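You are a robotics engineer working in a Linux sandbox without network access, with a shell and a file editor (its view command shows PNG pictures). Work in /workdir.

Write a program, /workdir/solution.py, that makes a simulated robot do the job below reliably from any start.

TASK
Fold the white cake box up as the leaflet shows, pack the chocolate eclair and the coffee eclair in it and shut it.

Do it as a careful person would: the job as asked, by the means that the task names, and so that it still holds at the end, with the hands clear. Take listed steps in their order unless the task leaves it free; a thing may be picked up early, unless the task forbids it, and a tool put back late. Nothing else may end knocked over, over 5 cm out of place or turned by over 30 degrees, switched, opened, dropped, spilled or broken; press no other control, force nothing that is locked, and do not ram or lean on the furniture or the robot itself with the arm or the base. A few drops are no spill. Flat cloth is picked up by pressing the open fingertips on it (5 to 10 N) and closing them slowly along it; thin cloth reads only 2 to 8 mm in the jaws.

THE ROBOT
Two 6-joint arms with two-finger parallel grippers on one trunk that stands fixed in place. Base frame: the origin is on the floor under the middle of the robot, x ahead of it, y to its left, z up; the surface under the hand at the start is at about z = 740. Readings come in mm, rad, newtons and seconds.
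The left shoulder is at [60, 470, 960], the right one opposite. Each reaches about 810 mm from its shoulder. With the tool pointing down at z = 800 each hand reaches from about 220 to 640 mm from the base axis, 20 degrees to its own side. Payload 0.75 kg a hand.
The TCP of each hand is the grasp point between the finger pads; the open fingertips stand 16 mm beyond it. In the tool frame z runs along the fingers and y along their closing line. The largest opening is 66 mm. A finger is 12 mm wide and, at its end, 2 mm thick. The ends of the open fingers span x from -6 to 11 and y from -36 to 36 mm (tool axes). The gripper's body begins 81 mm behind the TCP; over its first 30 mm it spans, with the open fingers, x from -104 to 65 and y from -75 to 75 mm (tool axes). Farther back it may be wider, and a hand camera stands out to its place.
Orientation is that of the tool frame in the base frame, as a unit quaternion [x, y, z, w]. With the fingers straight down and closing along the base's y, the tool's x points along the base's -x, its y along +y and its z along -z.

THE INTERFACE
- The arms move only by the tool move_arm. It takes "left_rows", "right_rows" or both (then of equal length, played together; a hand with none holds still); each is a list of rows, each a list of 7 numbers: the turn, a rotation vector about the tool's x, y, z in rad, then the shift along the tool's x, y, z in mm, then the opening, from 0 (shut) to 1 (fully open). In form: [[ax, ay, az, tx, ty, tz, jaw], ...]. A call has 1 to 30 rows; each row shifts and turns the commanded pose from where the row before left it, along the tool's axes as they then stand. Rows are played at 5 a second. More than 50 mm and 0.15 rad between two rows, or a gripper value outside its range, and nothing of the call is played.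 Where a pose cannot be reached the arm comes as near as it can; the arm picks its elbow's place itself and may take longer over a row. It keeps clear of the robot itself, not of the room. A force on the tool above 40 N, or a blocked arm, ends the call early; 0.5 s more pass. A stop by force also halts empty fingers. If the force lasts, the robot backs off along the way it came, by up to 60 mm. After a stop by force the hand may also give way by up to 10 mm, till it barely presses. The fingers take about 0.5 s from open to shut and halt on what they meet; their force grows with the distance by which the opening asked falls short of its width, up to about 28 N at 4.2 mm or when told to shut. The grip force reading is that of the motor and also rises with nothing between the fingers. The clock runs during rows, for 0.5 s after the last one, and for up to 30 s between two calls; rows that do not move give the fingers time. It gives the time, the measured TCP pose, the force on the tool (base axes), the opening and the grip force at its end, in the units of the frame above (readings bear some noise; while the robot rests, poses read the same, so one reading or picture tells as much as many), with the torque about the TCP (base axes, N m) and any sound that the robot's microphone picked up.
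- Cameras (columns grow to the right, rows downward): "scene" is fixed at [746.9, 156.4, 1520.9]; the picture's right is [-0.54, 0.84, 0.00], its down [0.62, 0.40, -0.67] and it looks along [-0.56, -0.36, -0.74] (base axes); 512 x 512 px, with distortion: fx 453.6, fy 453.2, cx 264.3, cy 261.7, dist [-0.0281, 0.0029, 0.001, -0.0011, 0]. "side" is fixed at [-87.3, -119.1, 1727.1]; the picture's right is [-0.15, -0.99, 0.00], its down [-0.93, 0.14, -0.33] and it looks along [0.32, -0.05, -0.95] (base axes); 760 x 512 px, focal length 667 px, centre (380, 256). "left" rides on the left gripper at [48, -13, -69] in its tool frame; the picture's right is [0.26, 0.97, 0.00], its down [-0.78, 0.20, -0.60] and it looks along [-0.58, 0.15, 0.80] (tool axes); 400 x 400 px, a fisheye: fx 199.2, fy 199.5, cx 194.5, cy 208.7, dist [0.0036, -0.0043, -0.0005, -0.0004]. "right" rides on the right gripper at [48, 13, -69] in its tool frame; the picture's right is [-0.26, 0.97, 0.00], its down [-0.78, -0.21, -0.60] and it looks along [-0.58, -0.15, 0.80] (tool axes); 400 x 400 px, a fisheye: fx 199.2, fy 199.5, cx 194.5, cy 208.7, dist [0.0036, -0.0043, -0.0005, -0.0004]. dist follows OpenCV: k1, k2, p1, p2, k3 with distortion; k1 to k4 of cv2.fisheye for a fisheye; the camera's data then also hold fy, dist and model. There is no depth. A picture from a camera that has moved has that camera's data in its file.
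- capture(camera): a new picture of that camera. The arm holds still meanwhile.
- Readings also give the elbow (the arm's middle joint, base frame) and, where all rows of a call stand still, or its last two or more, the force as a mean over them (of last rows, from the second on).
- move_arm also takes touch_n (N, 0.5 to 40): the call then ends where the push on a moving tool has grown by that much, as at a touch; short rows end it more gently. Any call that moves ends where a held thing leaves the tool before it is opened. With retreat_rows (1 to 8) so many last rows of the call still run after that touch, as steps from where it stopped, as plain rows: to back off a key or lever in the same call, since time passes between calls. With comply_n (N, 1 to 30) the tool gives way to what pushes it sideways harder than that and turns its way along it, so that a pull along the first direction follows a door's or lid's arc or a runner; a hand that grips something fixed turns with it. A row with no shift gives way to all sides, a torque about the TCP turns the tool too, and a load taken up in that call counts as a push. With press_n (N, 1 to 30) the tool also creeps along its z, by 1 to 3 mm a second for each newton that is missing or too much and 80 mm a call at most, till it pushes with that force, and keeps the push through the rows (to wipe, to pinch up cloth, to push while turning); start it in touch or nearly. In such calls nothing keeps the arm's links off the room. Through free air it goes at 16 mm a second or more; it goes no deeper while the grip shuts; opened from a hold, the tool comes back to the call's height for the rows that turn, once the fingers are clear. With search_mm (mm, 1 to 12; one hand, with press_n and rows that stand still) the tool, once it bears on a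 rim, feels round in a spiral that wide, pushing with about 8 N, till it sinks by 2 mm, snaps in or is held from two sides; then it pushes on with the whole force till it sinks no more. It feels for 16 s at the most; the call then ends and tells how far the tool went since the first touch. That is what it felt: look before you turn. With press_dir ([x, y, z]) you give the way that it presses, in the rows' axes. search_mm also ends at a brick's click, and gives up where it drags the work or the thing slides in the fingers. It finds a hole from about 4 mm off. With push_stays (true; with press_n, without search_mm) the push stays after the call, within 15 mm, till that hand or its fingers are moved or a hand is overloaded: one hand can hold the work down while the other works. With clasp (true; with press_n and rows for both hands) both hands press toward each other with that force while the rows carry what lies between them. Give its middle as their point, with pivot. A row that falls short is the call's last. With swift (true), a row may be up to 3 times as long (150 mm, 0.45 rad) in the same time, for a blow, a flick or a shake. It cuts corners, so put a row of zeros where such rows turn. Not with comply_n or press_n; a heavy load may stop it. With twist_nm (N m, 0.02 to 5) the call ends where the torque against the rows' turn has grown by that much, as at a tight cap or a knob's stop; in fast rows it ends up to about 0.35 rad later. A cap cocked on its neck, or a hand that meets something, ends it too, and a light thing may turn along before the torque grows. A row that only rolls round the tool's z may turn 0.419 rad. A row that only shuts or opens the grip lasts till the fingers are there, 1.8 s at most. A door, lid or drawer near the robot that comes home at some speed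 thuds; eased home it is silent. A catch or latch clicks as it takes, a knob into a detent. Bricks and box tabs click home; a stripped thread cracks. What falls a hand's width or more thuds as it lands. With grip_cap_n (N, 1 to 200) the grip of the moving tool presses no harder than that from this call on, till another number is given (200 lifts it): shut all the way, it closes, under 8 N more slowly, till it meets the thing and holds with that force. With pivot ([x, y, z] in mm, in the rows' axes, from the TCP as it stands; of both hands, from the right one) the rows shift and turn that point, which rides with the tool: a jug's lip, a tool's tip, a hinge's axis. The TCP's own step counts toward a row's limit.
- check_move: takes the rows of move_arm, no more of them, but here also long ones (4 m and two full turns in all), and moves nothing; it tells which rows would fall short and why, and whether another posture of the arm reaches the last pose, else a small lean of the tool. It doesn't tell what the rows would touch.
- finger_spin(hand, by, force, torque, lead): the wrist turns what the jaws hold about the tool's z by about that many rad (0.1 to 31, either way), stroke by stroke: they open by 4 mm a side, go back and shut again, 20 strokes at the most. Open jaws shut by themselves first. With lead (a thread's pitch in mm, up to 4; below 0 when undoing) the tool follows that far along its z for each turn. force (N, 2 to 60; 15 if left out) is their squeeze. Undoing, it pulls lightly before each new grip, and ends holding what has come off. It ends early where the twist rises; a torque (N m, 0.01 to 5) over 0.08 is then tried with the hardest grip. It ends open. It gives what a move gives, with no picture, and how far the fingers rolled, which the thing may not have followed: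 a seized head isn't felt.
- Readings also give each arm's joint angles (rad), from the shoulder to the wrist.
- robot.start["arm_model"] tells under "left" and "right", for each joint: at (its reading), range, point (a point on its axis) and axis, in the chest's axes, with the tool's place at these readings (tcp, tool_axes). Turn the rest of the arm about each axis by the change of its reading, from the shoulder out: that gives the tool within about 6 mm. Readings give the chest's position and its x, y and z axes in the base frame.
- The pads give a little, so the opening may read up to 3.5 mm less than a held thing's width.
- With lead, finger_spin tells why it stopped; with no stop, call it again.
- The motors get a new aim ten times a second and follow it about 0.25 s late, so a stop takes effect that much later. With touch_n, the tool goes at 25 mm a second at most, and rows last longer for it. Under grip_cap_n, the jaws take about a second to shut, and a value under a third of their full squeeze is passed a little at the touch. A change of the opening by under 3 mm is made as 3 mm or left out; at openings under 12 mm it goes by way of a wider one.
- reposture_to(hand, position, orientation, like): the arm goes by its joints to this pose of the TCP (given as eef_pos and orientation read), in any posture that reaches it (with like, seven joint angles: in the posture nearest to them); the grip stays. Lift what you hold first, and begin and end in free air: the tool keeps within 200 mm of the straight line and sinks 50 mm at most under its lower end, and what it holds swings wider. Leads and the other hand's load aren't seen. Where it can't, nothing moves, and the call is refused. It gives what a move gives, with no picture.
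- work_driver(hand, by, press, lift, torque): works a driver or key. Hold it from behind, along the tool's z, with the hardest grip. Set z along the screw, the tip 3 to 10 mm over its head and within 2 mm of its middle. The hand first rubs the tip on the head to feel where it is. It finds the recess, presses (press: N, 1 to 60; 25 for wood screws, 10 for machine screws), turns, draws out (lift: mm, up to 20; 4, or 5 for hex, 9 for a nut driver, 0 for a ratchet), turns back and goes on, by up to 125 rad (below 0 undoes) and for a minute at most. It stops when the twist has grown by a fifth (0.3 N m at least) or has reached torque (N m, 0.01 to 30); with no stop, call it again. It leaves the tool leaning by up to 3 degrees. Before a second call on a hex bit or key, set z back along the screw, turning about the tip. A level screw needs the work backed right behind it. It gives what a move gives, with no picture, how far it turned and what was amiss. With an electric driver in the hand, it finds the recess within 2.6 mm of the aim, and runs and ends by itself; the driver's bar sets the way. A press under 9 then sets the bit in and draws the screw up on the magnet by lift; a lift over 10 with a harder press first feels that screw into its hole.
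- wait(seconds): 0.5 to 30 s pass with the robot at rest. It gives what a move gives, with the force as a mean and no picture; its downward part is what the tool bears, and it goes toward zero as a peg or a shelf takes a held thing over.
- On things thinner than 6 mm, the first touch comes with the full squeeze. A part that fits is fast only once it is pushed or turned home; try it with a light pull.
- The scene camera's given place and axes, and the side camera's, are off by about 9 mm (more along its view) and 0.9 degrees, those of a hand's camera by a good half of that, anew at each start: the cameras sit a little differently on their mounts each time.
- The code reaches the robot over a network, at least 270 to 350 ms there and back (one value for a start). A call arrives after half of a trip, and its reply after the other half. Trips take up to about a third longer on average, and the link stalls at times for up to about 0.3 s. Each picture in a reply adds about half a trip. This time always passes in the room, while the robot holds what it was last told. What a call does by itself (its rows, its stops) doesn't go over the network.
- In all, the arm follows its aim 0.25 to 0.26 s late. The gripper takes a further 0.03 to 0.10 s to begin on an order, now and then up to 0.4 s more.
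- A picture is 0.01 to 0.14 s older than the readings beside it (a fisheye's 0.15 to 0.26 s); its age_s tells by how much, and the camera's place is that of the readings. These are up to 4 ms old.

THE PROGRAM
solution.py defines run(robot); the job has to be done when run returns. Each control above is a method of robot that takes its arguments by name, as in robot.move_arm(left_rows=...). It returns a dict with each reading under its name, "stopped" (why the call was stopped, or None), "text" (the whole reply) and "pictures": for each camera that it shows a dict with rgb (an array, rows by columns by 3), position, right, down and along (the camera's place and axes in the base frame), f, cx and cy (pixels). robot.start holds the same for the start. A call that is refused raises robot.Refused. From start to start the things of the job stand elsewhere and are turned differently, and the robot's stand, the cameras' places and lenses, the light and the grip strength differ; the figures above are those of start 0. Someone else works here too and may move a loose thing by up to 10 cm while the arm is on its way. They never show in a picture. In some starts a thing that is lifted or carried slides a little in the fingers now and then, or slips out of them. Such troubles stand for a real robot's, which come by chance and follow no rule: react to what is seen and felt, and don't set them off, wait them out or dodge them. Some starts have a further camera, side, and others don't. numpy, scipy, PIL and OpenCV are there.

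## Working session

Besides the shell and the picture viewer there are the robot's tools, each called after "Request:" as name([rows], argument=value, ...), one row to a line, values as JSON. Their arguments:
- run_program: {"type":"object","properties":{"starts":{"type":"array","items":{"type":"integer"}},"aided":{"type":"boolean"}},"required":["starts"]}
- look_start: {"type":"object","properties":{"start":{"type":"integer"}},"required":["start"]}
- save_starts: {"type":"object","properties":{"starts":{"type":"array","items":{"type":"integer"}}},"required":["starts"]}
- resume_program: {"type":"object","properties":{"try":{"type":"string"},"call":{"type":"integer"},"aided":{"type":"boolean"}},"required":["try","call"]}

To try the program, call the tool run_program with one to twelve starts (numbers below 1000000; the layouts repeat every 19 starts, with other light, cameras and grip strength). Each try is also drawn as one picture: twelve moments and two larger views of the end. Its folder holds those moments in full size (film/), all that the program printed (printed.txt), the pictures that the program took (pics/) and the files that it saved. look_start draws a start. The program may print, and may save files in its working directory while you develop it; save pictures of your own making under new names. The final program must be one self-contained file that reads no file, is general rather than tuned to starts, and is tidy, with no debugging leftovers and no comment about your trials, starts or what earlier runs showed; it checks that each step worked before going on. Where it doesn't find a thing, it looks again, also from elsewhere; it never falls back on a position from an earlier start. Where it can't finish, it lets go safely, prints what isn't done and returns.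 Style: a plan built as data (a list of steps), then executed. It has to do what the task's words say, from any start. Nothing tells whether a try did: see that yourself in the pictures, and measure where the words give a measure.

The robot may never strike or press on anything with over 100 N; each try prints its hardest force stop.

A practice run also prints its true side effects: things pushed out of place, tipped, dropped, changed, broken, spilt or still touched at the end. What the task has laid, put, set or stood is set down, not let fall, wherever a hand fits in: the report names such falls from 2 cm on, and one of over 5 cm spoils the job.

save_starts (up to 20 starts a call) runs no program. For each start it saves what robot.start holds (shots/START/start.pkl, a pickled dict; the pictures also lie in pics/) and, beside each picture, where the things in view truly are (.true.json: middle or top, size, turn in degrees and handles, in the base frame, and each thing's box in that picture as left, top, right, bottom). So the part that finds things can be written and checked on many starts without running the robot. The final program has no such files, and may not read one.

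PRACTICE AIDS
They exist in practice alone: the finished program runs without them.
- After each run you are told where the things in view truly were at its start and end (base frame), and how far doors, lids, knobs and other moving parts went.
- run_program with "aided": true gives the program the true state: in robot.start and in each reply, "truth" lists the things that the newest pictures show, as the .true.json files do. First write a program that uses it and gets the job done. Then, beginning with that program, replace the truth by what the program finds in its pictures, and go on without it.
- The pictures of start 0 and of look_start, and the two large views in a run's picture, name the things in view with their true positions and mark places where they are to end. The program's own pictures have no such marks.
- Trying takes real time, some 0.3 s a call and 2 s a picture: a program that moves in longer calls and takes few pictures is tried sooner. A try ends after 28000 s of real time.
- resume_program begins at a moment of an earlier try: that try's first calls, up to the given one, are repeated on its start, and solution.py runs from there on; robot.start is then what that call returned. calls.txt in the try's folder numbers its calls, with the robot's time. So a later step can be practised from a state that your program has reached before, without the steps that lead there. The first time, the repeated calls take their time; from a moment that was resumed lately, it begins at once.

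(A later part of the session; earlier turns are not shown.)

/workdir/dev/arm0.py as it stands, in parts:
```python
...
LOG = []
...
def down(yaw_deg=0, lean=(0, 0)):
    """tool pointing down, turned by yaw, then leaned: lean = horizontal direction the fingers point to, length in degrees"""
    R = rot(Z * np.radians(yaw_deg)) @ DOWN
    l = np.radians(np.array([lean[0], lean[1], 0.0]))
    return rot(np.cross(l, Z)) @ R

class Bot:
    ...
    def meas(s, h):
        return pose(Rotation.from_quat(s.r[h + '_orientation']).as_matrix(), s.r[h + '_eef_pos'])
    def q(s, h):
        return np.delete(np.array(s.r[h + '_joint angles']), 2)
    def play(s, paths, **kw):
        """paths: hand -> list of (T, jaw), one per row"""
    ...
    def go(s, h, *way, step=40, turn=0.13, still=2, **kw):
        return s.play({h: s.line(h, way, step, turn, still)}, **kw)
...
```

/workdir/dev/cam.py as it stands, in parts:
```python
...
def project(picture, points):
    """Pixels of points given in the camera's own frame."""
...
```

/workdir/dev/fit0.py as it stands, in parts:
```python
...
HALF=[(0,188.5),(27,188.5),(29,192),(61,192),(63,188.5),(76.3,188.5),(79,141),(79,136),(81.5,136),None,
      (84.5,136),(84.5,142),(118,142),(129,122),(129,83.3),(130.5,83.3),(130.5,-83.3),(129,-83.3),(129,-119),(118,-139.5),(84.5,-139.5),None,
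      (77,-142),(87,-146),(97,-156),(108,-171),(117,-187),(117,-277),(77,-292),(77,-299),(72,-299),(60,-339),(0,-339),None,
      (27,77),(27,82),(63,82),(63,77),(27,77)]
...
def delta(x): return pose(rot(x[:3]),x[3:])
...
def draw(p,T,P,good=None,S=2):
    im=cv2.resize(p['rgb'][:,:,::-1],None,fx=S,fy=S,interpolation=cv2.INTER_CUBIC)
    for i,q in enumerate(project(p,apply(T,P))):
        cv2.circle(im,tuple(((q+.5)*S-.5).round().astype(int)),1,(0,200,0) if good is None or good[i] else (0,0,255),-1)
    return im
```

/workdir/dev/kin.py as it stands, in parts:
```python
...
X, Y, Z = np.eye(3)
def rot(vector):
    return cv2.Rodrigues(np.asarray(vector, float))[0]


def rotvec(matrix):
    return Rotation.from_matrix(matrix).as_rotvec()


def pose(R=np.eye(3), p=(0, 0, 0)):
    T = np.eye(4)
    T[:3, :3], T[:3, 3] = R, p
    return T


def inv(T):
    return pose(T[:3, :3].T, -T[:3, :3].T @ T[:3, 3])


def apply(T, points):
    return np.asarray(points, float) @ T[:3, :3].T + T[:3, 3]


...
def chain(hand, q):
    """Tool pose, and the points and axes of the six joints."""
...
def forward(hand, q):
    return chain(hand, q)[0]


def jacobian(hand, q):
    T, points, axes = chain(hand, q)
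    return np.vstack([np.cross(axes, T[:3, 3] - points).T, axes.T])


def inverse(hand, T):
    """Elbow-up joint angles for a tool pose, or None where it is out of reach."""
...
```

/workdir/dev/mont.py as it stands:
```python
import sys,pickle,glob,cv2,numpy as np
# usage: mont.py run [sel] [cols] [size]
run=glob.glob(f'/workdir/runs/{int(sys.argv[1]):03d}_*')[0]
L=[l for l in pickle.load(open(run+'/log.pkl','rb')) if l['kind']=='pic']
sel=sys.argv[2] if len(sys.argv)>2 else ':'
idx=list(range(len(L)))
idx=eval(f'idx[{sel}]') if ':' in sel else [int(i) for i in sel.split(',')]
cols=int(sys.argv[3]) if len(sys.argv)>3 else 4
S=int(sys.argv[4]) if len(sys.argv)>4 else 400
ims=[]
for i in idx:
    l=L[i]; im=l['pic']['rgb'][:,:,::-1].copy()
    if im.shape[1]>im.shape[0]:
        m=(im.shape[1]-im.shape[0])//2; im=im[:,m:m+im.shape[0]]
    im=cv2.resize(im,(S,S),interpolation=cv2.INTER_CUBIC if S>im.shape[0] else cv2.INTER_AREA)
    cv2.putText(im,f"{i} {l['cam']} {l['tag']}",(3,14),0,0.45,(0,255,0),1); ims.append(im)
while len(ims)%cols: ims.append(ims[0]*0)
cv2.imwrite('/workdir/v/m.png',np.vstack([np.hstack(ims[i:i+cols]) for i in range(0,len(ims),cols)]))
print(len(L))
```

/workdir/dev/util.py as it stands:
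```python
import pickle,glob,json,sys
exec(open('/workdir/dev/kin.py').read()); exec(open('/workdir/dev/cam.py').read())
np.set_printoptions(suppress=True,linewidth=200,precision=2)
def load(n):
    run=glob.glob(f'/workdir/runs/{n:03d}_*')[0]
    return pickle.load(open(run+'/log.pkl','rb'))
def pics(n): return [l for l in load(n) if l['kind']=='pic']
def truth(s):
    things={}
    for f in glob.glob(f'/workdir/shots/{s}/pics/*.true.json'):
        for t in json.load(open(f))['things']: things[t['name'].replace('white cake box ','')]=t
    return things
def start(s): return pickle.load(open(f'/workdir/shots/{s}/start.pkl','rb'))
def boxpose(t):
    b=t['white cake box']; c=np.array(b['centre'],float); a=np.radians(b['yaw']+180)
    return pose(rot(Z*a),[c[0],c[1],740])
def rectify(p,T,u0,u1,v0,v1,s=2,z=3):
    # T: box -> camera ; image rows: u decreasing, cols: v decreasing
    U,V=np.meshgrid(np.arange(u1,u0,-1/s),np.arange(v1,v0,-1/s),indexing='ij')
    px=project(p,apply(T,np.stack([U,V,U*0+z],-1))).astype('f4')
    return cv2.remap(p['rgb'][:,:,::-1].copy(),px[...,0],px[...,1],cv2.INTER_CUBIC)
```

View /workdir/v/m.png

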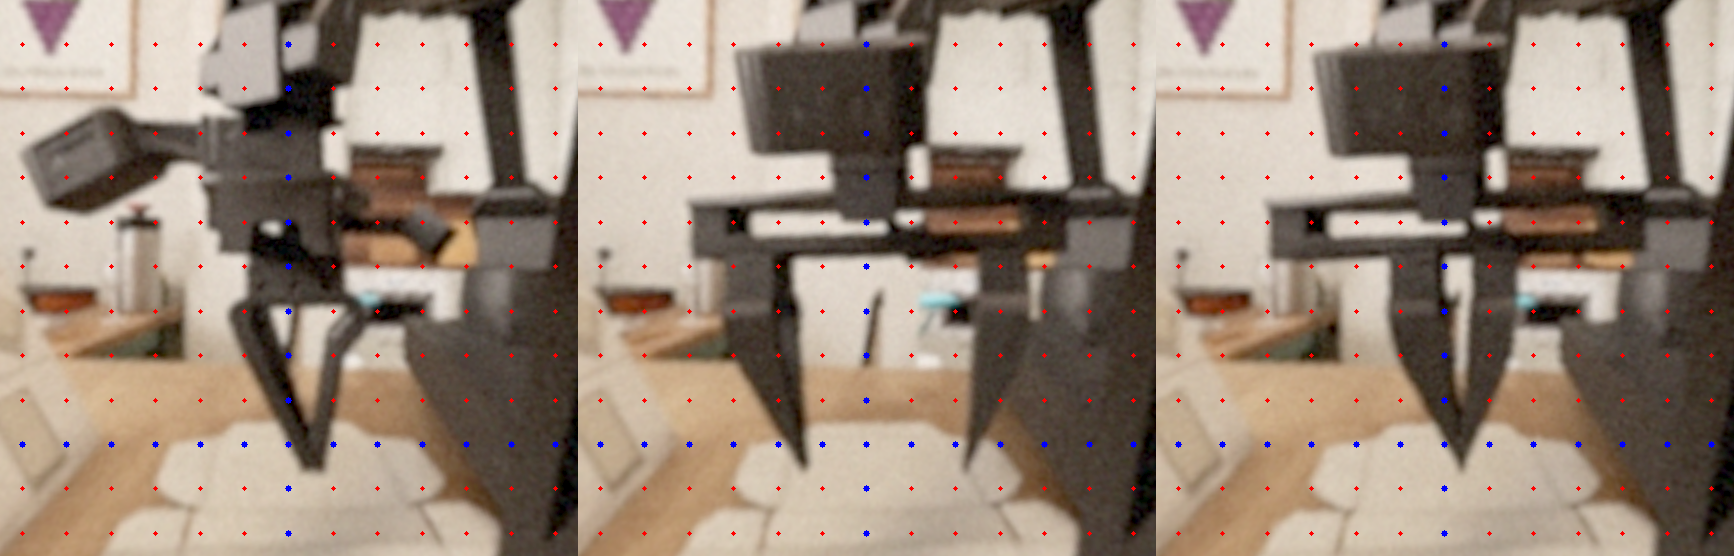

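```bash
cd /workdir; cat > dev/trk.py <<'E'
exec(open('/workdir/dev/util.py').read())
from scipy.optimize import least_squares
def feats(h,q):
    T,P,A=chain(h,q); g=-Z
    tq=lambda p,j: A[j]@np.cross(p-P[j],g)/1000
    com=T[:3,3]-100*T[:3,2]
    return np.array([[tq(P[2],1),tq(P[3],1),tq(com,1)],[0,tq(P[3],2),tq(com,2)],[0,0,tq(com,3)],[0,0,tq(com,4)]])
for run,s0,h in ((4,12,'right'),(4,12,'left'),(3,7,'right')):
    L=load(run); M=[l for l in L if l['kind']=='move']
    Q=np.array([np.delete(l['r'][h+'_joint angles'],2) for l in M]); C=[l['cmd'][h] for l in M]
    keep=[i for i in range(1,len(M)) if np.abs(C[i]-C[i-1]).max()>1e-6]
    st=start(s0); p0=np.array(st[h+'_eef_pos']); T0=pose(Rotation.from_quat(st[h+'_orientation']).as_matrix(),p0)
    F=np.array([feats(h,Q[i]) for i in keep])
    def last(i):
        rv=rotvec(C[i-1][:3,:3].T@C[i][:3,:3]); return pose(C[i-1][:3,:3]@rot(rv*.7),C[i-1][:3,3]*.3+.7*C[i][:3,3])
    S=np.array([np.tanh((inverse(h,C[i])-inverse(h,last(i)))/0.004) for i in keep])
    def getE(x):
        E=pose(rot(x[:3]),[0,0,0]); E[:3,3]=x[3:6]+p0-E[:3,:3]@p0; return E
    def f(x):
        E=getE(x); Qc=np.array([inverse(h,E@C[i]) for i in keep]); G=np.zeros_like(Qc)
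        G[:,1]=F[:,0]@x[12:15]; G[:,2]=F[:,1,1:]@x[15:17]; G[:,3]=F[:,2,2]*x[17]; G[:,4]=F[:,3,2]*x[18]
        return np.r_[np.degrees(Qc-Q[keep]-S*x[6:12]-G).ravel(),x[12:]*1]
    s=least_squares(f,np.zeros(19),loss='soft_l1',f_scale=.1); x=s.x
    print(run,h,len(keep),'E',np.degrees(x[:3]),x[3:6],'fric',np.degrees(x[6:12]),'grav',np.degrees(x[12:]),'res',f(x)[:-7].reshape(-1,6).std(0))
    print('   start cmd',Rotation.from_matrix((getE(x)@T0)[:3,:3]).as_quat()*100,'meas',st[h+'_orientation'],'dq',np.degrees(inverse(h,getE(x)@T0)-inverse(h,T0)), np.degrees(feats(h,inverse(h,T0))[0]@x[12:15]))
E
python3 dev/trk.py
```

```text
4 right 84 E [ 1.3  -0.56  0.02] [-0.7   1.06 11.81] fric [0.12 0.71 0.37 0.11 0.22 0.2 ] grav [-1.02 -2.87  0.66  1.4  -2.74 -6.58 -1.12] res [0.16 0.37 0.26 0.22 0.24 0.27]
   start cmd [ -0.22 100.     0.33   0.19] meas [-0.002, 1.0, -0.008, -0.003] dq [ 0.1  -0.82 -0.86  0.07  0.27  0.08] -1.3668940647810186
4 left 11 E [-0.45 -1.2   0.15] [-1.07 -0.38  9.3 ] fric [0.09 0.88 0.31 0.28 0.27 0.33] grav [-1.88  1.03 -3.46 -4.22  2.82 -2.72  1.33] res [0.17 0.29 0.39 0.17 0.21 0.27]
   start cmd [  0.07 100.    -0.09   0.35] meas [0.002, 1.0, 0.003, -0.007] dq [ 0.09 -1.15 -0.17  0.01  0.03  0.24] -1.2576497870723298
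3 right 19 E [ 0.93 -0.57 -0.11] [-0.77 -0.02  7.94] fric [0.1  0.74 0.32 0.16 0.13 0.1 ] grav [-1.46  2.45 -5.02 -4.91  4.33 -7.06 -5.74] res [0.2  0.33 0.57 0.16 0.39 0.3 ]
   start cmd [ -0.1  100.     0.21   0.1 ] meas [-0.002, 1.0, -0.006, -0.004] dq [ 0.11 -0.73 -0.53 -0.03  0.17  0.22] -1.2024265456197678
```

```bash
cd /workdir; cat > dev/trk2.py <<'E'
exec(open('/workdir/dev/util.py').read())
from scipy.optimize import least_squares
exec(open('/workdir/dev/trk.py').read().split('for run')[0].split('least_squares\n')[1])
run,s0,h=4,12,'right'
L=load(run); M=[l for l in L if l['kind']=='move']
Q=np.array([np.delete(l['r'][h+'_joint angles'],2) for l in M]); C=[l['cmd'][h] for l in M]
keep=[i for i in range(1,len(M)) if np.abs(C[i]-C[i-1]).max()>1e-6]
st=start(s0); p0=np.array(st[h+'_eef_pos']); T0=pose(Rotation.from_quat(st[h+'_orientation']).as_matrix(),p0)
F=np.array([feats(h,Q[i]) for i in keep])
J=[jacobian(h,Q[i]) for i in keep]
tf=np.array([j[:3].T@M[i]['r'][h+'_mean force']/1000 for i,j in zip(keep,J)]); tm=np.array([j[3:].T@M[i]['r'][h+'_ft_torque'] for i,j in zip(keep,J)])
def getE(x): return pose(rot(x[:3])@np.diag([-1.,1,-1]),p0+x[3:6])@inv(T0)
def f(x,show=False):
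    Qc=np.array([inverse(h,getE(x)@C[i]) for i in keep]); D=np.degrees(Qc-Q[keep]); out=[]
    for j in range(6):
        A=np.column_stack([tf[:,j],tm[:,j]]+([F[:,j-1]] if 1<=j<=4 else []))
        c=np.linalg.lstsq(A,D[:,j],rcond=1e-6)[0]; out.append(D[:,j]-A@c)
        if show: print(j,c,out[-1].std(),D[:,j].std())
    if show: return D
    return np.concatenate(out)
s=least_squares(f,np.zeros(6),x_scale=[.01]*3+[5]*3); print(np.degrees(s.x[:3]),s.x[3:]); D=f(s.x,True)
for i in range(20,45): print(D[i],tf[i],tm[i])
E
python3 dev/trk2.py
```

```text
[ 0.28 -0.11  0.25] [-0.41  1.35 10.46]
0 [-0.05 -0.13] 0.18965128587823568 0.19116254867561555
1 [-0.25 -1.99  4.54 -9.67  5.78] 0.5540957015526111 0.7138149783466774
2 [-0.11 -0.12 -0.   -0.07 -1.54] 0.2703142619507863 0.4211786434141776
3 [ 0.19 -1.14  0.    0.   -4.65] 0.21103007656007639 0.26340514007073246
4 [ 0.03 -0.51  0.    0.   -2.36] 0.23670784183169416 0.2990465265695597
5 [0.   0.29] 0.3205479357863075 0.320755706655746
[-0.07 -1.89 -0.46 -0.1   0.18 -0.3 ] [ 0.1   2.54  1.02  0.2  -0.51 -0.  ] [-0.04 -0.27 -0.27  0.11 -0.27  0.05]
[ 0.07 -2.11 -0.33  0.14 -0.11  0.03] [-0.1   1.78 -0.18 -0.03 -1.04 -0.  ] [ 0.04  0.28  0.28 -0.1   0.28 -0.03]
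[-0.19 -2.01  0.25  0.02 -0.12 -0.17] [ 0.2   0.83 -2.32  0.04 -2.14  0.  ] [ 0.03 -0.26 -0.26 -0.14 -0.26  0.03]
[-0.16 -0.65 -0.52  0.01  0.38  0.07] [-0.37  0.9   3.66  0.14  2.35  0.  ] [ 0.04 -0.25 -0.25  0.07 -0.26 -0.03]
[-0.35 -1.79  0.17  0.03 -0.02  0.21] [ 0.18  0.4  -3.32 -0.05 -2.56  0.  ] [ 0.06  0.03  0.03 -0.11  0.03 -0.02]
[ 0.04 -1.78  0.2   0.02 -0.2   0.15] [ 0.13  0.14 -3.73  0.04 -2.64 -0.  ] [ 0.04  0.27  0.27 -0.09  0.27 -0.01]
[ 0.18 -1.7   0.02 -0.22  0.07  0.46] [ 0.08  0.09 -3.58 -0.14 -2.5   0.  ] [-0.03  0.29  0.29  0.1   0.28 -0.04]
[-0.21 -0.24 -0.73  0.2   0.37 -0.  ] [ 0.02  0.83  3.36  0.11  1.88 -0.  ] [ 0.08 -0.28 -0.28 -0.12 -0.28 -0.01]
[-0.02 -1.39 -0.69 -0.46  0.28  0.14] [-0.    1.96  1.35  0.13 -0.18 -0.  ] [-0.01 -0.29 -0.29  0.09 -0.29 -0.  ]
[-0.08 -1.23  0.12  0.83 -0.16 -0.72] [-0.5   0.45 -2.66  0.26 -1.38  0.  ] [ 0.18  0.19  0.19 -0.09  0.26 -0.08]
[ 0.37 -1.09  0.02 -0.28 -0.47  0.56] [-0.85  0.41 -2.64  0.16 -1.46  0.  ] [ 0.15  0.19  0.19  0.01  0.28 -0.01]
[ 0.01 -0.52 -0.01  0.37 -0.18 -0.37] [ 0.15 -0.07 -0.88  0.15 -0.28  0.  ] [-0.13 -0.18 -0.18 -0.02 -0.27 -0.01]
[ 0.26 -0.32 -0.77 -0.28  0.26  0.34] [ 0.12  0.62  2.93 -0.24  1.31 -0.  ] [-0.13 -0.27 -0.27  0.05 -0.3   0.05]
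[ 0.03 -0.31 -0.27  0.17 -0.1   0.06] [ 0.42 -0.86  0.02  0.08  0.37 -0.  ] [-0.08 -0.18 -0.18 -0.11 -0.27 -0.09]
[-0.14 -0.15 -0.62 -0.37  0.04 -0.31] [-0.25  1.08  3.78  0.14  2.64  0.  ] [-0.02 -0.03 -0.03  0.09 -0.03  0.01]
[ 0.26 -0.76 -0.22 -0.12  0.41  0.16] [-0.1  -0.76 -1.47 -0.15 -0.86 -0.  ] [ 0.04 -0.29 -0.29  0.03 -0.29 -0.01]
[-0.27 -0.56 -0.23  0.07 -0.33 -0.4 ] [-0.13  1.4   4.04  0.12  2.97  0.  ] [ 0.02 -0.17 -0.17 -0.09 -0.16  0.01]
[ 0.04 -0.1  -1.06 -0.09  0.56  0.13] [-0.38  0.83  3.1   0.05  2.44 -0.  ] [-0.01 -0.2  -0.2   0.09 -0.2   0.01]
[-0.14 -2.19  0.24 -0.14 -0.45  0.36] [ 0.49 -0.35 -4.62 -0.08 -3.64 -0.  ] [-0.03  0.27  0.27  0.02  0.27 -0.01]
[ 0.27 -1.91  0.06  0.02  0.04 -0.08] [-0.52  0.77 -2.34  0.04 -1.95 -0.  ] [-0.05 -0.25 -0.25 -0.1  -0.28  0.01]
[ 0.3  -1.42 -0.23  0.03 -0.33  0.54] [-0.81  0.2  -3.22  0.07 -2.22 -0.  ] [ 0.14  0.26  0.26 -0.1   0.28 -0.06]
[ 0.11 -0.26 -0.7  -0.11 -0.05 -0.07] [0.34 0.06 1.28 0.01 0.83 0.  ] [-0.03  0.28  0.28  0.13  0.29  0.07]
[ 0.03 -0.8  -0.86 -0.11  0.23  0.2 ] [ 0.43  1.31  1.83 -0.16  0.57  0.  ] [ 0.03 -0.04 -0.04 -0.11 -0.05 -0.02]
[-0.07 -1.67  0.08 -0.07 -0.52  0.32] [-0.44  0.2  -3.21  0.26 -2.23  0.  ] [0.02 0.21 0.21 0.09 0.22 0.02]
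[-0.31  0.11 -1.01 -0.45 -0.03  0.15] [-0.67  0.95  3.49  0.19  2.7  -0.  ] [ 0.06 -0.27 -0.27  0.07 -0.28  0.  ]
```

```bash
cd /workdir; sed -i 's/A=np.column_stack(\[tf\[:,j\],tm\[:,j\]\]+/A=np.column_stack([tf[:,j],tf[:,4],tm[:,j]]+/; s/for i in range(20,45).*//' dev/trk2.py; python3 dev/trk2.py;  sed -i 's/run,s0,h=4,12/run,s0,h=3,7/' dev/trk2.py; python3 dev/trk2.py
```

```text
[ 0.3  -0.13  0.26] [-0.46  1.42 10.7 ]
0 [-0.08 -0.03 -0.3 ] 0.1820690551537292 0.19144829528207238
1 [-0.29  0.31 -0.32  0.57 -3.26  1.31] 0.20578555359037248 0.7128870065172522
2 [-0.24  0.18 -0.26  0.    0.66 -2.27] 0.2589933651693196 0.4222099055871454
3 [ 0.17  0.02 -1.26  0.    0.   -4.5 ] 0.20747730494699593 0.264994407113276
4 [ 0.02  0.02 -0.51  0.    0.   -2.6 ] 0.23620628737170954 0.2988638410735844
5 [ 0.   -0.03  0.22] 0.31475232353393473 0.3211957626106052
[ 0.31 -0.01  0.12] [-1.2  -0.02  7.91]
0 [-0.06  0.03 -0.68] 0.16992119301636754 0.19392387656980017
1 [-0.05  0.4   0.64 -1.24  6.2  -8.66] 0.24568098470615343 0.6853679417070576
2 [-0.3   0.2  -0.95 -0.   -9.62  9.86] 0.5213788625326558 0.6595872785536583
3 [  1.07  -0.    -2.49   0.     0.   -10.66] 0.13476678098741454 0.2987769773088798
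4 [ 0.    0.   -0.35  0.    0.   -8.08] 0.3872985048918419 0.45614114225438773
5 [-0.    0.05  2.9 ] 0.27643796852284713 0.3521487025060227
```

```bash
cd /workdir; cat > dev/e3.py <<'E'
def main(robot):
    np.set_printoptions(suppress=True,precision=2,linewidth=200)
    b = Bot(robot); h='right'
    rng=np.random.default_rng(1)
    b.go('left', pose(down(), [300,330,1000]))
    H=pose(down(30),[330,-200,850]); A=pose(down(30),[330,-200,890])
    def rep(t): print(t,np.degrees(inverse(h,b.cmd[h])-b.q(h)),b.meas(h)[:3,3]-b.cmd[h][:3,3],b.r['right_mean force'],b.r['right_ft_torque'])
    for k in range(6):
        b.go(h,A,still=3); b.go(h,H,step=5,still=3); rep('loop')
        if k>1:
          for i in range(3):
            while True:
                T=pose(down(rng.uniform(-30,100),rng.uniform(-25,25,2)),[rng.uniform(270,400),rng.uniform(-350,0),rng.uniform(800,880)])
                if inverse('right',T) is not None: break
            b.go('right',T,still=0)
    for k in range(2):
        r=robot.reposture_to(hand=h,position=list(A[:3,3]),orientation=list(Rotation.from_matrix(A[:3,:3]).as_quat())); b.r={**b.r,**r}; b.cmd[h]=A
        print(r['text'][-300:]) if k==0 else 0
        b.go(h,A,still=3); rep('repost'); b.go(h,H,step=5,still=3); rep('after')
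    # small steps
    for ax in (2,0):
      for d in [2]*6+[-2]*12+[2]*6:
        T=b.cmd[h].copy(); T[ax,3]+=d; b.go(h,T,still=2); rep(f'ax{ax} {T[ax,3]:.0f}')
E
cat dev/kin.py dev/arm0.py dev/e3.py > solution.py
```

```text
(no output)
```

Request:
run_program(starts=[12])

```text
start 12: the program ran to its end; ended at 146 s after 79 calls; force stops 0; side effects: none; picture: runs/005_start12/film.png
truly, at the start (base frame, mm): white cake box middle [284.0, -47.0, 741.0], turned -173.0 degrees; chocolate eclair middle [365.0, 324.0, 756.0], turned -164.0 degrees; white cake box inside top [284.0, -49.0, 743.0], turned -173.0 degrees; coffee eclair middle [292.0, 302.0, 756.0], turned -164.0 degrees; white cake box front wall middle [271.0, 63.0, 741.0], turned to -0.0 degrees (shut 90.0, open 0.0); white cake box wall top middle [267.0, 91.0, 741.0], turned to -0.0 degrees (shut 90.0, open 0.0); white cake box left side middle [389.0, -35.0, 741.0], turned to -0.0 degrees (shut 90.0, open 0.0); white cake box right side middle [178.0, -60.0, 741.0], turned to -0.0 degrees (shut 90.0, open 0.0); white cake box left front ear middle [376.0, 77.0, 741.0], turned to -0.0 degrees (shut 90.0, open 0.0); white cake box inner wall middle [264.0, 118.0, 741.0], turned to 0.0 degrees (shut 90.0, open 0.0); white cake box right front ear middle [165.0, 52.0, 741.0], turned to -0.0 degrees (shut 90.0, open 0.0); white cake box back wall middle [297.0, -158.0, 741.0], turned to -0.0 degrees (shut 90.0, open 0.0); small baking tray middle [328.0, 313.0, 745.0], turned -164.0 degrees; white cake box left back ear middle [402.0, -145.0, 741.0], turned to 0.0 degrees (shut 90.0, open 0.0); white cake box right back ear middle [191.0, -169.0, 741.0], turned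 to 0.0 degrees (shut 90.0, open 0.0); cake box leaflet middle [578.0, -92.0, 873.0], turned -85.0 degrees
truly, at the end (base frame, mm): white cake box middle [284.0, -47.0, 741.0], turned -173.0 degrees; chocolate eclair middle [365.0, 324.0, 756.0], turned -164.0 degrees; white cake box inside top [284.0, -49.0, 743.0], turned -173.0 degrees; coffee eclair middle [292.0, 302.0, 756.0], turned -164.0 degrees; white cake box back wall middle [297.0, -158.0, 741.0], turned to -0.0 degrees (shut 90.0, open 0.0); white cake box lid middle [309.0, -263.0, 741.0], turned to 0.0 degrees (shut 90.0, open 0.0); white cake box left back ear middle [402.0, -145.0, 741.0], turned to 0.0 degrees (shut 90.0, open 0.0); white cake box left lid wing middle [405.0, -255.0, 741.0], turned to 0.0 degrees (shut 90.0, open 0.0); white cake box right lid wing middle [214.0, -277.0, 741.0], turned to 0.0 degrees (shut 90.0, open 0.0); white cake box right back ear middle [191.0, -169.0, 741.0], turned to 0.0 degrees (shut 90.0, open 0.0); white cake box lid flap middle [321.0, -364.0, 741.0], turned to 0.0 degrees (shut 90.0, open 0.0); white cake box left side middle [389.0, -35.0, 741.0], turned to -0.0 degrees (shut 90.0, open 0.0); white cake box right side middle [178.0, -60.0, 741.0], turned to -0.0 degrees (shut 90.0, open 0.0); small baking tray middle [328.0, 313.0, 745.0], turned -164.0 degrees; cake box leaflet middle [578.0, -92.0, 873.0], turned -85.0 degrees; white cake box front wall middle [271.0, 63.0, 741.0], turned to -0.0 degrees (shut 90.0, open 0.0)
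truly, parts that move: white cake box front wall turns from 90 (shut) to 0 (open) degrees: -0 at the start, -0 to -0 on the way, -0 at the end; white cake box wall top turns from 90 (shut) to 0 (open) degrees: -0 at the start, -0 to -0 on the way, -0 at the end; white cake box left side turns from 90 (shut) to 0 (open) degrees: -0 at the start, -0 to -0 on the way, -0 at the end; white cake box right side turns from 90 (shut) to 0 (open) degrees: -0 at the start, -0 to -0 on the way, -0 at the end; white cake box left front ear turns from 90 (shut) to 0 (open) degrees: -0 at the start, -0 to -0 on the way, -0 at the end; white cake box inner wall turns from 90 (shut) to 0 (open) degrees: 0 at the start, 0 to 0 on the way, 0 at the end; white cake box right front ear turns from 90 (shut) to 0 (open) degrees: -0 at the start, -0 to -0 on the way, -0 at the end; white cake box back wall turns from 90 (shut) to 0 (open) degrees: -0 at the start, -0 to -0 on the way, -0 at the end
 -0.02]
ax0 332 [-0.13 -1.31 -0.69  0.11  0.2  -0.22] [ -5.3  -4.5 -11.5] [-0.08, 0.44, -5.98] [0.16, -0.12, -0.06]
ax0 334 [-0.34 -1.09 -0.74  0.11  0.15 -0.32] [ -6.4  -3.8 -10.3] [-1.79, -1.4, -4.73] [0.23, -0.19, -0.02]
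ax0 336 [-0.15 -0.88 -0.92  0.11  0.17 -0.24] [-5.6 -4.4 -9.2] [-3.34, -2.49, -2.87] [0.09, -0.1, -0.05]
ax0 338 [-0.24 -0.66 -0.93  0.11  0.3  -0.22] [-5.7 -3.9 -7.8] [-4.47, -3.84, -1.52] [0.19, -0.16, -0.01]
ax0 340 [-0.16 -0.44 -0.88  0.11  0.15 -0.25] [-4.9 -4.2 -6.2] [-5.66, -5.01, -0.9] [0.23, -0.21, -0.04]
ax0 342 [-0.13 -0.34 -0.77  0.11  0.17 -0.23] [-4.2 -3.4 -5.3] [-6.96, -5.55, 1.04] [0.16, -0.16, 0.0]
ax0 340 [ 0.07 -0.56 -0.42  0.11  0.03 -0.02] [-2.1 -3.3 -5.3] [-1.1, -1.32, 0.67] [0.1, -0.03, 0.01]
ax0 338 [ 0.28 -0.77 -0.24  0.11 -0.1   0.07] [-1.4 -3.8 -6.1] [3.98, 3.19, 0.66] [-0.12, 0.17, 0.0]
ax0 336 [ 0.2  -0.99 -0.18  0.11 -0.    0.05] [-1.6 -4.  -7.6] [5.18, 4.27, -0.17] [-0.18, 0.2, -0.01]
ax0 334 [ 0.17 -1.21  0.06  0.11 -0.13  0.08] [-1.1 -3.2 -7.9] [5.63, 4.76, -1.57] [-0.1, 0.17, 0.04]
ax0 332 [ 0.21 -1.42  0.    0.11 -0.26  0.06] [-2.  -3.7 -9.2] [7.1, 6.46, -2.74] [-0.12, 0.12, 0.0]
ax0 330 [ 0.19 -1.52  0.06  0.11 -0.33  0.1 ] [ -2.1  -4.  -10. ] [7.88, 7.13, -3.4] [-0.16, 0.18, 0.01]
ax0 328 [ 0.01 -1.34 -0.    0.11 -0.35  0.03] [-2.9 -3.5 -8.8] [8.01, 7.67, -3.84] [-0.2, 0.21, 0.0]
ax0 326 [ 0.22 -1.43 -0.07  0.11 -0.18  0.13] [-2.  -4.7 -9.8] [8.54, 7.68, -4.03] [-0.18, 0.2, -0.02]
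ax0 324 [ 0.15 -1.47 -0.07  0.11 -0.31  0.06] [-2.6 -4.1 -9.4] [7.79, 7.59, -3.84] [-0.13, 0.17, -0.03]
ax0 322 [ 0.08 -1.46  0.09  0.11 -0.32 -0.07] [-2.7 -3.1 -9.3] [7.95, 7.38, -3.87] [-0.19, 0.22, 0.04]
ax0 320 [ 0.07 -1.61  0.19  0.11 -0.44 -0.02] [-1.9 -3.  -9.6] [8.05, 7.45, -3.93] [-0.18, 0.19, 0.02]
ax0 318 [ 0.12 -1.47  0.18  0.11 -0.33  0.03] [-2.3 -3.2 -9.6] [7.69, 7.88, -3.68] [-0.2, 0.14, 0.03]
ax0 320 [-0.1  -1.26 -0.15  0.11 -0.21 -0.19] [-4.4 -3.2 -9.5] [5.05, 5.13, -4.11] [-0.08, 0.09, -0.04]
ax0 322 [-0.32 -1.05 -0.48  0.11 -0.09 -0.35] [-5.9 -3.3 -9.2] [-1.63, -0.7, -4.29] [0.12, -0.12, -0.03]
ax0 324 [-0.14 -0.84 -0.47  0.11 -0.08 -0.28] [-4.  -3.5 -7.2] [-3.57, -3.25, -2.91] [0.19, -0.16, -0.03]
ax0 326 [-0.07 -0.63 -0.41  0.11 -0.18 -0.16] [-3.1 -2.7 -5.5] [-5.38, -4.31, -0.87] [0.15, -0.2, 0.0]
ax0 328 [-0.11 -0.42 -0.4   0.11 -0.06 -0.2 ] [-3.4 -2.9 -4.7] [-6.28, -5.95, 0.55] [0.13, -0.15, 0.01]
ax0 330 [-0.09 -0.55 -0.34  0.11  0.01 -0.18] [-3.3 -2.5 -5. ] [-6.58, -5.89, 0.55] [0.23, -0.23, -0.01]
```

```bash
cd /workdir; cat runs/005*/printed.txt | head -32
```

```text
loop [ 0.19  0.48  0.23 -0.69  0.07  0.68] [1.5 2.4 4.1] [0.92, 0.74, 4.55] [-0.25, 0.13, 0.07]
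loop [ 0.02  0.77  0.34 -0.69 -0.33  0.62] [0.2 2.7 6.6] [0.23, 0.74, 4.49] [-0.25, 0.15, 0.03]
loop [ 0.08  0.77 -0.06 -0.69  0.18  0.62] [0.  1.8 4.8] [0.54, 0.8, 4.2] [-0.22, 0.14, 0.03]
loop [ 0.02  0.65  0.23 -0.52  0.18  0.39] [1.1 3.2 5.5] [1.06, 0.37, 4.49] [-0.22, 0.12, 0.12]
loop [ 0.08  0.54  0.34 -0.69  0.07  0.68] [1.1 3.4 5.3] [1.05, 0.74, 4.15] [-0.21, 0.2, 0.01]
loop [ 0.08  0.65  0.06 -0.57  0.3   0.22] [0.7 2.4 4.8] [0.65, 0.68, 4.1] [-0.16, 0.2, -0.05]
 -3.1, -3.4]
right_ft_torque: [0.25, -0.1, -0.03]
right_grip_width: 66.0
right_finger_force: 0.0
right_joint angles: [0.784, 0.229, 0.0, 1.899, 0.005, 1.037, 0.258]
right_elbow: [149.0, -380.9, 1239.1]
chest position: [0.1, -0.0, 960.1]
chest axes: [[1.0, 0.0, 0.0], [0.0, 1.0, 0.0], [0.0, 0.0, 1.0]]
repost [ 0.08 -0.84 -0.53  0.    0.03  0.1 ] [-2.8 -3.9 -7.9] [-3.24, -3.63, -2.5] [0.27, -0.09, -0.05]
after [ 0.08 -0.15 -0.06  0.   -0.33 -0.01] [-1.3 -2.3 -1.3] [0.79, 0.87, 4.05] [-0.14, 0.2, -0.07]
repost [ 0.08 -1.65 -0.53  0.    0.03  0.1 ] [ -3.4  -4.4 -12.5] [1.36, 0.61, -6.87] [0.24, -0.14, -0.01]
after [ 0.08 -0.43  0.11  0.   -0.39 -0.01] [-0.5 -1.3 -1.9] [0.92, 0.83, 4.34] [-0.19, 0.27, 0.02]
ax2 852 [ 0.08 -0.66 -0.    0.   -0.05 -0.01] [-0.7 -1.4 -4.1] [-0.42, -1.39, 1.13] [0.22, -0.19, 0.01]
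ax2 854 [ 0.08 -0.89 -0.12  0.11  0.01 -0.01] [-1.4 -2.3 -6.3] [0.39, 0.1, -0.59] [0.25, -0.16, 0.01]
ax2 856 [ 0.08 -1.11 -0.24  0.11  0.01 -0.01] [-2.2 -2.7 -8. ] [0.86, 0.38, -2.58] [0.26, -0.18, -0.04]
ax2 858 [ 0.08 -1.34 -0.36  0.11  0.07 -0.01] [-2.9 -3.5 -9.7] [1.16, 1.1, -4.19] [0.2, -0.15, -0.06]
ax2 860 [ 0.02 -1.56 -0.37  0.11  0.01 -0.01] [ -3.7  -4.6 -11.8] [1.11, 1.17, -5.87] [0.24, -0.17, -0.02]
ax2 862 [ 0.02 -1.55 -0.5   0.11 -0.04 -0.01] [ -4.1  -4.9 -12.4] [1.04, 0.76, -7.18] [0.21, -0.2, -0.02]
ax2 860 [ 0.02 -1.33 -0.37  0.11 -0.28 -0.01] [ -3.8  -4.4 -10.2] [2.19, 1.58, -3.11] [-0.19, 0.23, -0.03]
ax2 858 [ 0.02 -1.11 -0.24  0.11 -0.22 -0.01] [-2.9 -3.7 -8. ] [2.64, 1.91, -1.4] [-0.19, 0.21, 0.03]
ax2 856 [ 0.02 -0.88 -0.12  0.11 -0.28 -0.01] [-2.2 -2.7 -6. ] [1.36, 0.49, 0.73] [-0.17, 0.2, 0.01]
ax2 854 [ 0.02 -0.66 -0.    0.11 -0.33 -0.01] [-1.6 -2.1 -4.2] [0.99, 0.84, 2.32] [-0.21, 0.2, 0.0]
ax2 852 [ 0.02 -0.43 -0.06  0.11 -0.05 -0.01] [-1.1 -1.5 -3.1] [0.67, 0.21, 4.61] [-0.18, 0.21, -0.06]
ax2 850 [ 0.02 -0.43  0.06  0.11 -0.22 -0.01] [-1.  -1.4 -2.5] [0.46, 0.01, 4.33] [-0.17, 0.2, -0.01]
ax2 848 [ 0.02 -0.38  0.05  0.11 -0.16 -0.01] [-0.7 -1.1 -2.3] [0.94, 0.62, 4.66] [-0.14, 0.18, -0.01]
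ax2 846 [ 0.02 -0.49  0.16  0.11 -0.27 -0.01] [-0.4 -0.9 -2.2] [0.12, 0.58, 4.51] [-0.14, 0.17, 0.02]
```

```bash
cd /workdir
cat > dev/fing.py <<'E'
exec(open('/workdir/dev/util.py').read()); exec(open('/workdir/dev/fit0.py').read())
from scipy.optimize import least_squares
MOUNT={'left':pose(rot(np.radians([-31.2,-23.98,72.42])),[48,-12.7,-70]),'right':pose(rot(np.radians([-25.7,-33.38,100.82])),[48,12.7,-70])}
def fpts(m,w):
    xa,xb,ya,sx2,sy2,sx3,sy3,y3,zt=m
    P=[];D=[];O=[]
    for sg in (1,-1):
        S=np.array([1,sg,1])
        for t in np.linspace(.2,.8,5): P.append(S*[xa+(xb-xa)*t,w/2+ya,zt]); D.append(S*[1,0,0]); O.append(S*[0,-1,0.3])
        for t in np.linspace(4,44,11): P.append(S*[xb-sx2*t,w/2+ya+sy2*t,zt-t]); D.append(S*[-sx2,sy2,-1]); O.append(S*[-.3,-1,0])
        for t in np.linspace(3,30,10): P.append(S*[xa+sx3*t,w/2+ya+y3+sy3*t,zt-t]); D.append(S*[sx3,sy3,-1]); O.append(S*[1,0.3,0.5])
    return np.array(P,float),np.array(D,float),np.array(O,float)
def meas(p,M,m,w,R):
    P,D,O=fpts(m,w); T=inv(M); px=project(p,apply(T,P)); t=project(p,apply(T,P+D))-px; t/=np.linalg.norm(t,axis=1,keepdims=True); n=t[:,::-1]*[1,-1]
    n*=np.sign(((project(p,apply(T,P+O))-px)*n).sum(1))[:,None]
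    g=p['rgb'].astype('f4').max(2); g=cv2.GaussianBlur(g,(0,0),.6)
    s=np.arange(-R-3,R+3.1,.25); pp=px[:,None]+n[:,None]*s[None,:,None]; v=map_coordinates(g,[pp[...,1],pp[...,0]],order=1)
    e=(v[:,12:]-v[:,:-12])*(v[:,:-12]<90); k=e.argmax(1); i=np.arange(len(k))
    return px+n*s[6:-6][k][:,None],n,e[i,k]>50
obs=[]
for s in range(19):
    st=start(s)
    for h in ('left','right'): obs.append(dict(p=st['pictures'][h],h=h,w=66,g=len(obs)))
G=len(obs)
for run in (3,4):
    for h in ('left','right'):
        ls=[l for l in pics(run) if l['cam']==h and l['tag'].startswith('jaw') and l['r'][h+'_grip_width']>20]
        for l in ls: obs.append(dict(p=l['pic'],h=h,w=l['r'][h+'_grip_width'],g=(7 if run==3 else 12)*2+(h=='right'))); print(l['tag'],obs[-1]['w'])
m=np.array([6,-4,0.5,.3,.06,.25,.4,1,16.]); X_=np.zeros((G,6))
sig=np.array([.006]*3+[3]*3)
def res(o,m,x): return ((project(o['p'],apply(inv(MOUNT[o['h']]@delta(x)),fpts(m,o['w'])[0]))-o['t'])*o['n']).sum(1)*o['ok']
for R in (16,10,6,3,2,2):
    for o in obs: o['t'],o['n'],o['ok']=meas(o['p'],MOUNT[o['h']]@delta(X_[o['g']]),m,o['w'],R)
    from scipy.sparse import lil_matrix
    def f(z):
        m=z[:9]; X=z[9:].reshape(-1,6)
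        r=np.concatenate([res(o,m,X[o['g']]) for o in obs]); c=max(.5,R/5)
        return np.r_[np.sign(r)*np.sqrt(np.log1p((r/c)**2)),(X/sig).ravel(),(m[8]-16)*(10 if R>2 else 3)]
    sp=lil_matrix((len(obs)*52+G*6+1,9+G*6)); sp[:,:9]=1
    for i,o in enumerate(obs): sp[i*52:i*52+52,9+o['g']*6:15+o['g']*6]=1
    for i in range(G*6): sp[len(obs)*52+i,9+i]=1
    s=least_squares(f,np.r_[m,X_.ravel()],jac_sparsity=sp,x_scale=np.r_[[1,1,1,.03,.03,.03,.03,1,1],np.tile(sig,G)],max_nfev=25); m=s.x[:9]; X_=s.x[9:].reshape(-1,6)
    r=np.concatenate([res(o,m,X_[o['g']])[o['ok']] for o in obs]); print(R,m.round(3).tolist(),np.median(np.abs(r)),len(r))
print(X_.mean(0),X_[:,3:].std(0),np.degrees(X_[:,:3].std(0)))
print('start7 right',np.degrees(X_[15,:3]),X_[15,3:]); print('start12',X_[24:26])
ims=[draw(o['p'],inv(MOUNT[o['h']]@delta(X_[o['g']])),fpts(m,o['w'])[0],o['ok'],3)[400:1000,200:1000] for o in (obs[0],obs[5],obs[-1],obs[-4])]
cv2.imwrite('v/m.png',np.vstack([np.hstack(ims[:2]),np.hstack(ims[2:])])[::1,::1])
E
python3 dev/fing.py
```

```text
jaw0.5 33.0
jaw1 66.0
jaw0.7 46.0
jaw0.45 29.9
jaw1 66.0
jaw0.7 46.0
jaw0.45 29.9
16 [8.569, -1.301, 0.556, 0.36, 0.094, 0.219, 0.379, 2.219, 15.972] 0.3173415722326265 2148
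10 [8.869, -0.849, 0.255, 0.354, 0.095, 0.211, 0.402, 2.019, 15.976] 0.1998997757863557 2277
6 [8.896, -0.836, 0.229, 0.356, 0.097, 0.208, 0.411, 1.969, 15.974] 0.1804865785007406 2275
3 [8.89, -0.787, 0.183, 0.361, 0.099, 0.205, 0.419, 2.17, 15.969] 0.1622726815203271 2268
2 [8.816, -0.76, 0.177, 0.362, 0.1, 0.208, 0.409, 2.457, 15.747] 0.16861865020503186 2263
2 [8.789, -0.741, 0.16, 0.364, 0.1, 0.208, 0.409, 2.605, 15.733] 0.18894492358764353 2263
[-0.    0.    0.    0.16 -0.28  0.5 ] [3.32 3.02 5.8 ] [0.22 0.16 0.3 ]
start7 right [-0.23  0.35 -0.05] [-1.9   2.55 -2.35]
start12 [[  0.01   0.01  -0.    -2.25  -0.1   18.51]
 [ -0.01   0.     0.01  -0.85   0.11 -12.26]]
```

View /workdir/v/m.png

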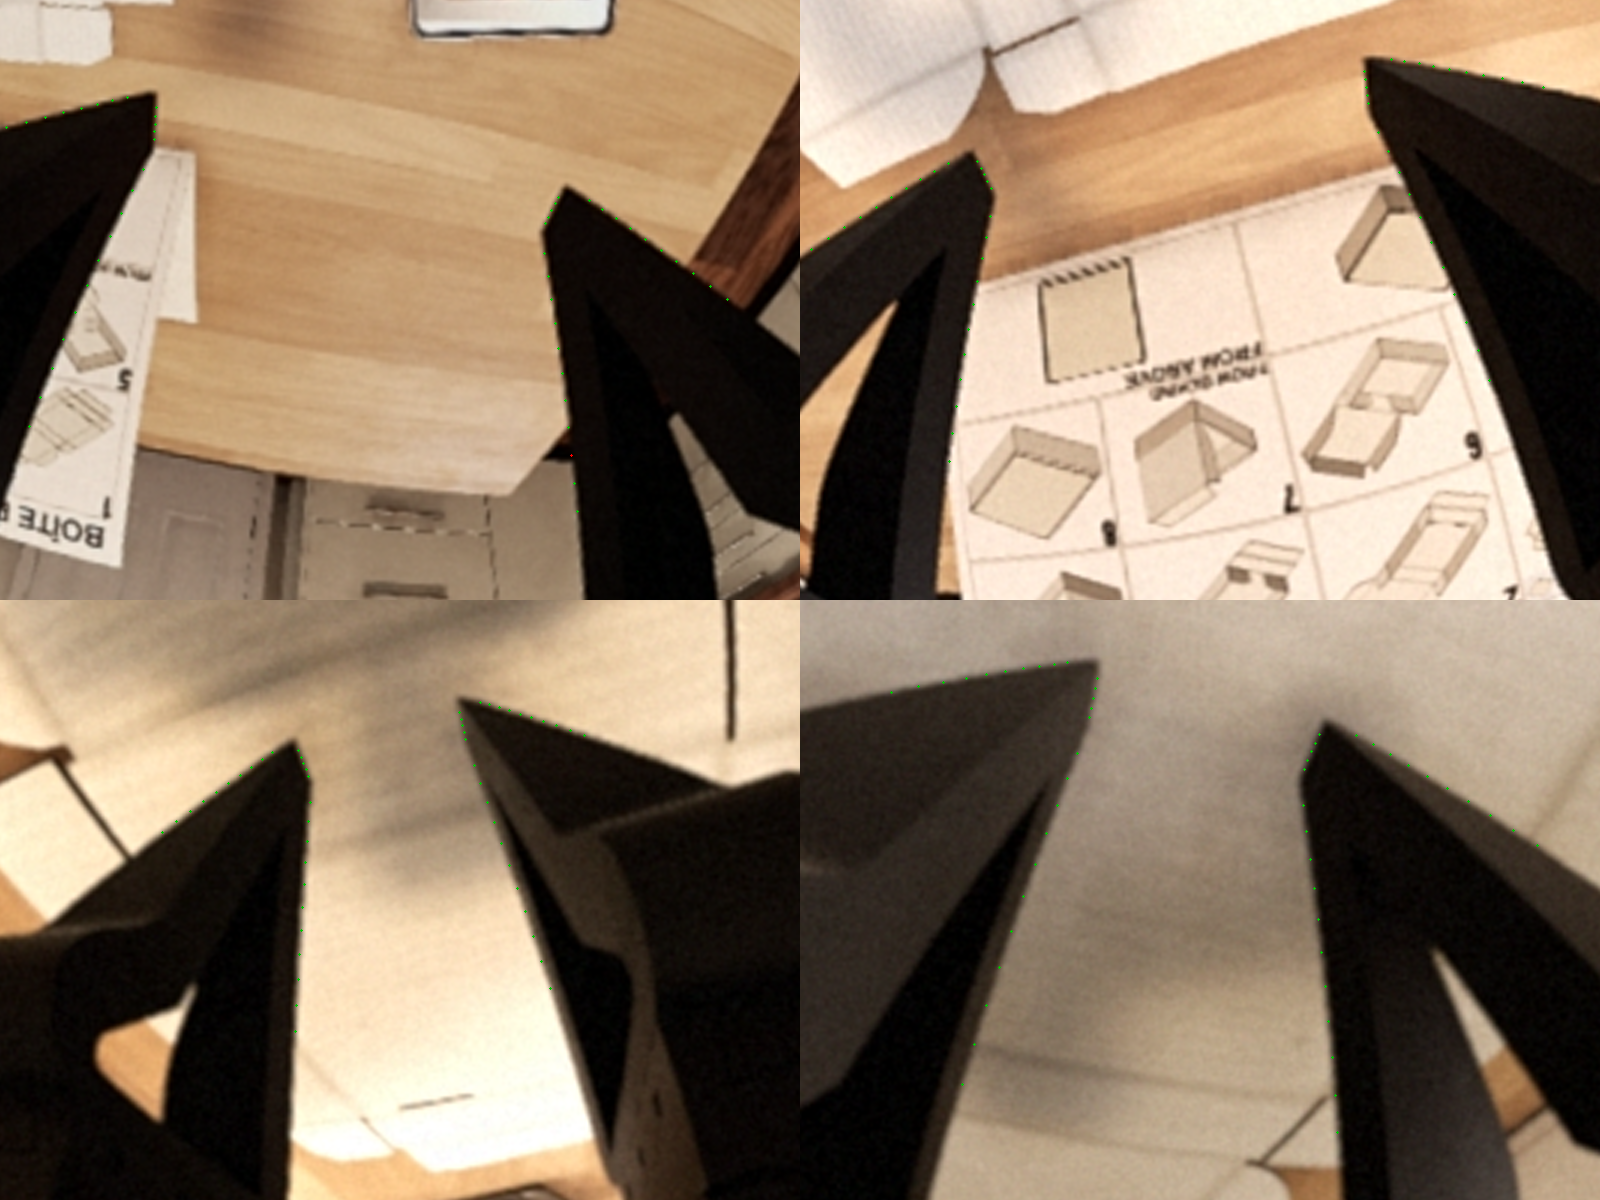

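```bash
cd /workdir; cat > dev/e4.py <<'E'
def main(robot):
    b = Bot(robot)
    rng=np.random.default_rng(1)
    Mx=np.diag([1.,-1,1,1])
    for h,sg in (('right',1),('left',-1)):
        A=pose(down(0),[300,-330*sg,1000])
        r=robot.reposture_to(hand=h,position=list(A[:3,3]),orientation=list(Rotation.from_matrix(A[:3,:3]).as_quat())); b.r={**b.r,**r}; b.cmd[h]=A
    for h,sg in (('right',1),('left',-1)):
      for k in range(16):
        while True:
            T=pose(down(rng.uniform(-30,100),rng.uniform(-25,25,2)+[0,15]),[rng.uniform(270,400),rng.uniform(-450,150),rng.uniform(800,880)])
            if sg<0: T=Mx@T@Mx
            q=inverse(h,T)
            if q is not None and q[2]>0.55 and q[4]>0.4: break
        b.go(h,T,still=0)
        for i in range(3):
            s=rng.choice([-1,1],6); q0=inverse(h,b.cmd[h]); q1=q+s*0.025
            path=[(forward(h,q-s*0.015),1.0)]*2+[(forward(h,q-s*0.015+s*0.04*t/5),1.0) for t in range(1,6)]
            b.play({h:path+[path[-1]]*2}); LOG[-1].update(s=s,h=h)
      b.go(h,pose(down(0),[300,-330*sg,1000]))
E
cat dev/kin.py dev/arm0.py dev/e4.py > solution.py; cat > dev/trk3.py <<'E'
exec(open('/workdir/dev/util.py').read())
exec(open('/workdir/dev/trk.py').read().split('for run')[0].split('least_squares\n')[1])
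import sys
allA={j:[] for j in range(6)};allD={j:[] for j in range(6)}
for run in map(int,sys.argv[1:]):
  for h in ('right','left'):
    M=[l for l in load(run) if l.get('h')==h]
    Q=np.array([np.delete(l['r'][h+'_joint angles'],2) for l in M]); D=np.degrees(np.array([inverse(h,l['cmd'][h]) for l in M])-Q); S=np.array([l['s'] for l in M])
    F=np.array([feats(h,q) for q in Q]); G=np.zeros_like(D); G[:,1]=F[:,0]@[0.6,0.8,1.0]; G[:,2]=F[:,1]@[0,.8,1]; G[:,3]=F[:,2,2]; G[:,4]=F[:,3,2]
    out=[]
    for j in range(6):
        A=np.column_stack([S[:,j],G[:,j],S[:,j]*np.abs(G[:,j]),np.ones(len(S))]); allA[j].append(A); allD[j].append(D[:,j]); A=A[:,:2]; c=np.linalg.lstsq(A,D[:,j],rcond=1e-6)[0]; out.append(f'{c} {(D[:,j]-A@c).std():.2f}')
    print(run,h,*out)
for j in range(6):
    A=np.vstack(allA[j]);D=np.concatenate(allD[j]); c=np.linalg.lstsq(A,D,rcond=1e-6)[0]; print(j,c,(D-A@c).std(),A[:,1].min(),A[:,1].max())
E
```

```text
(no output)
```

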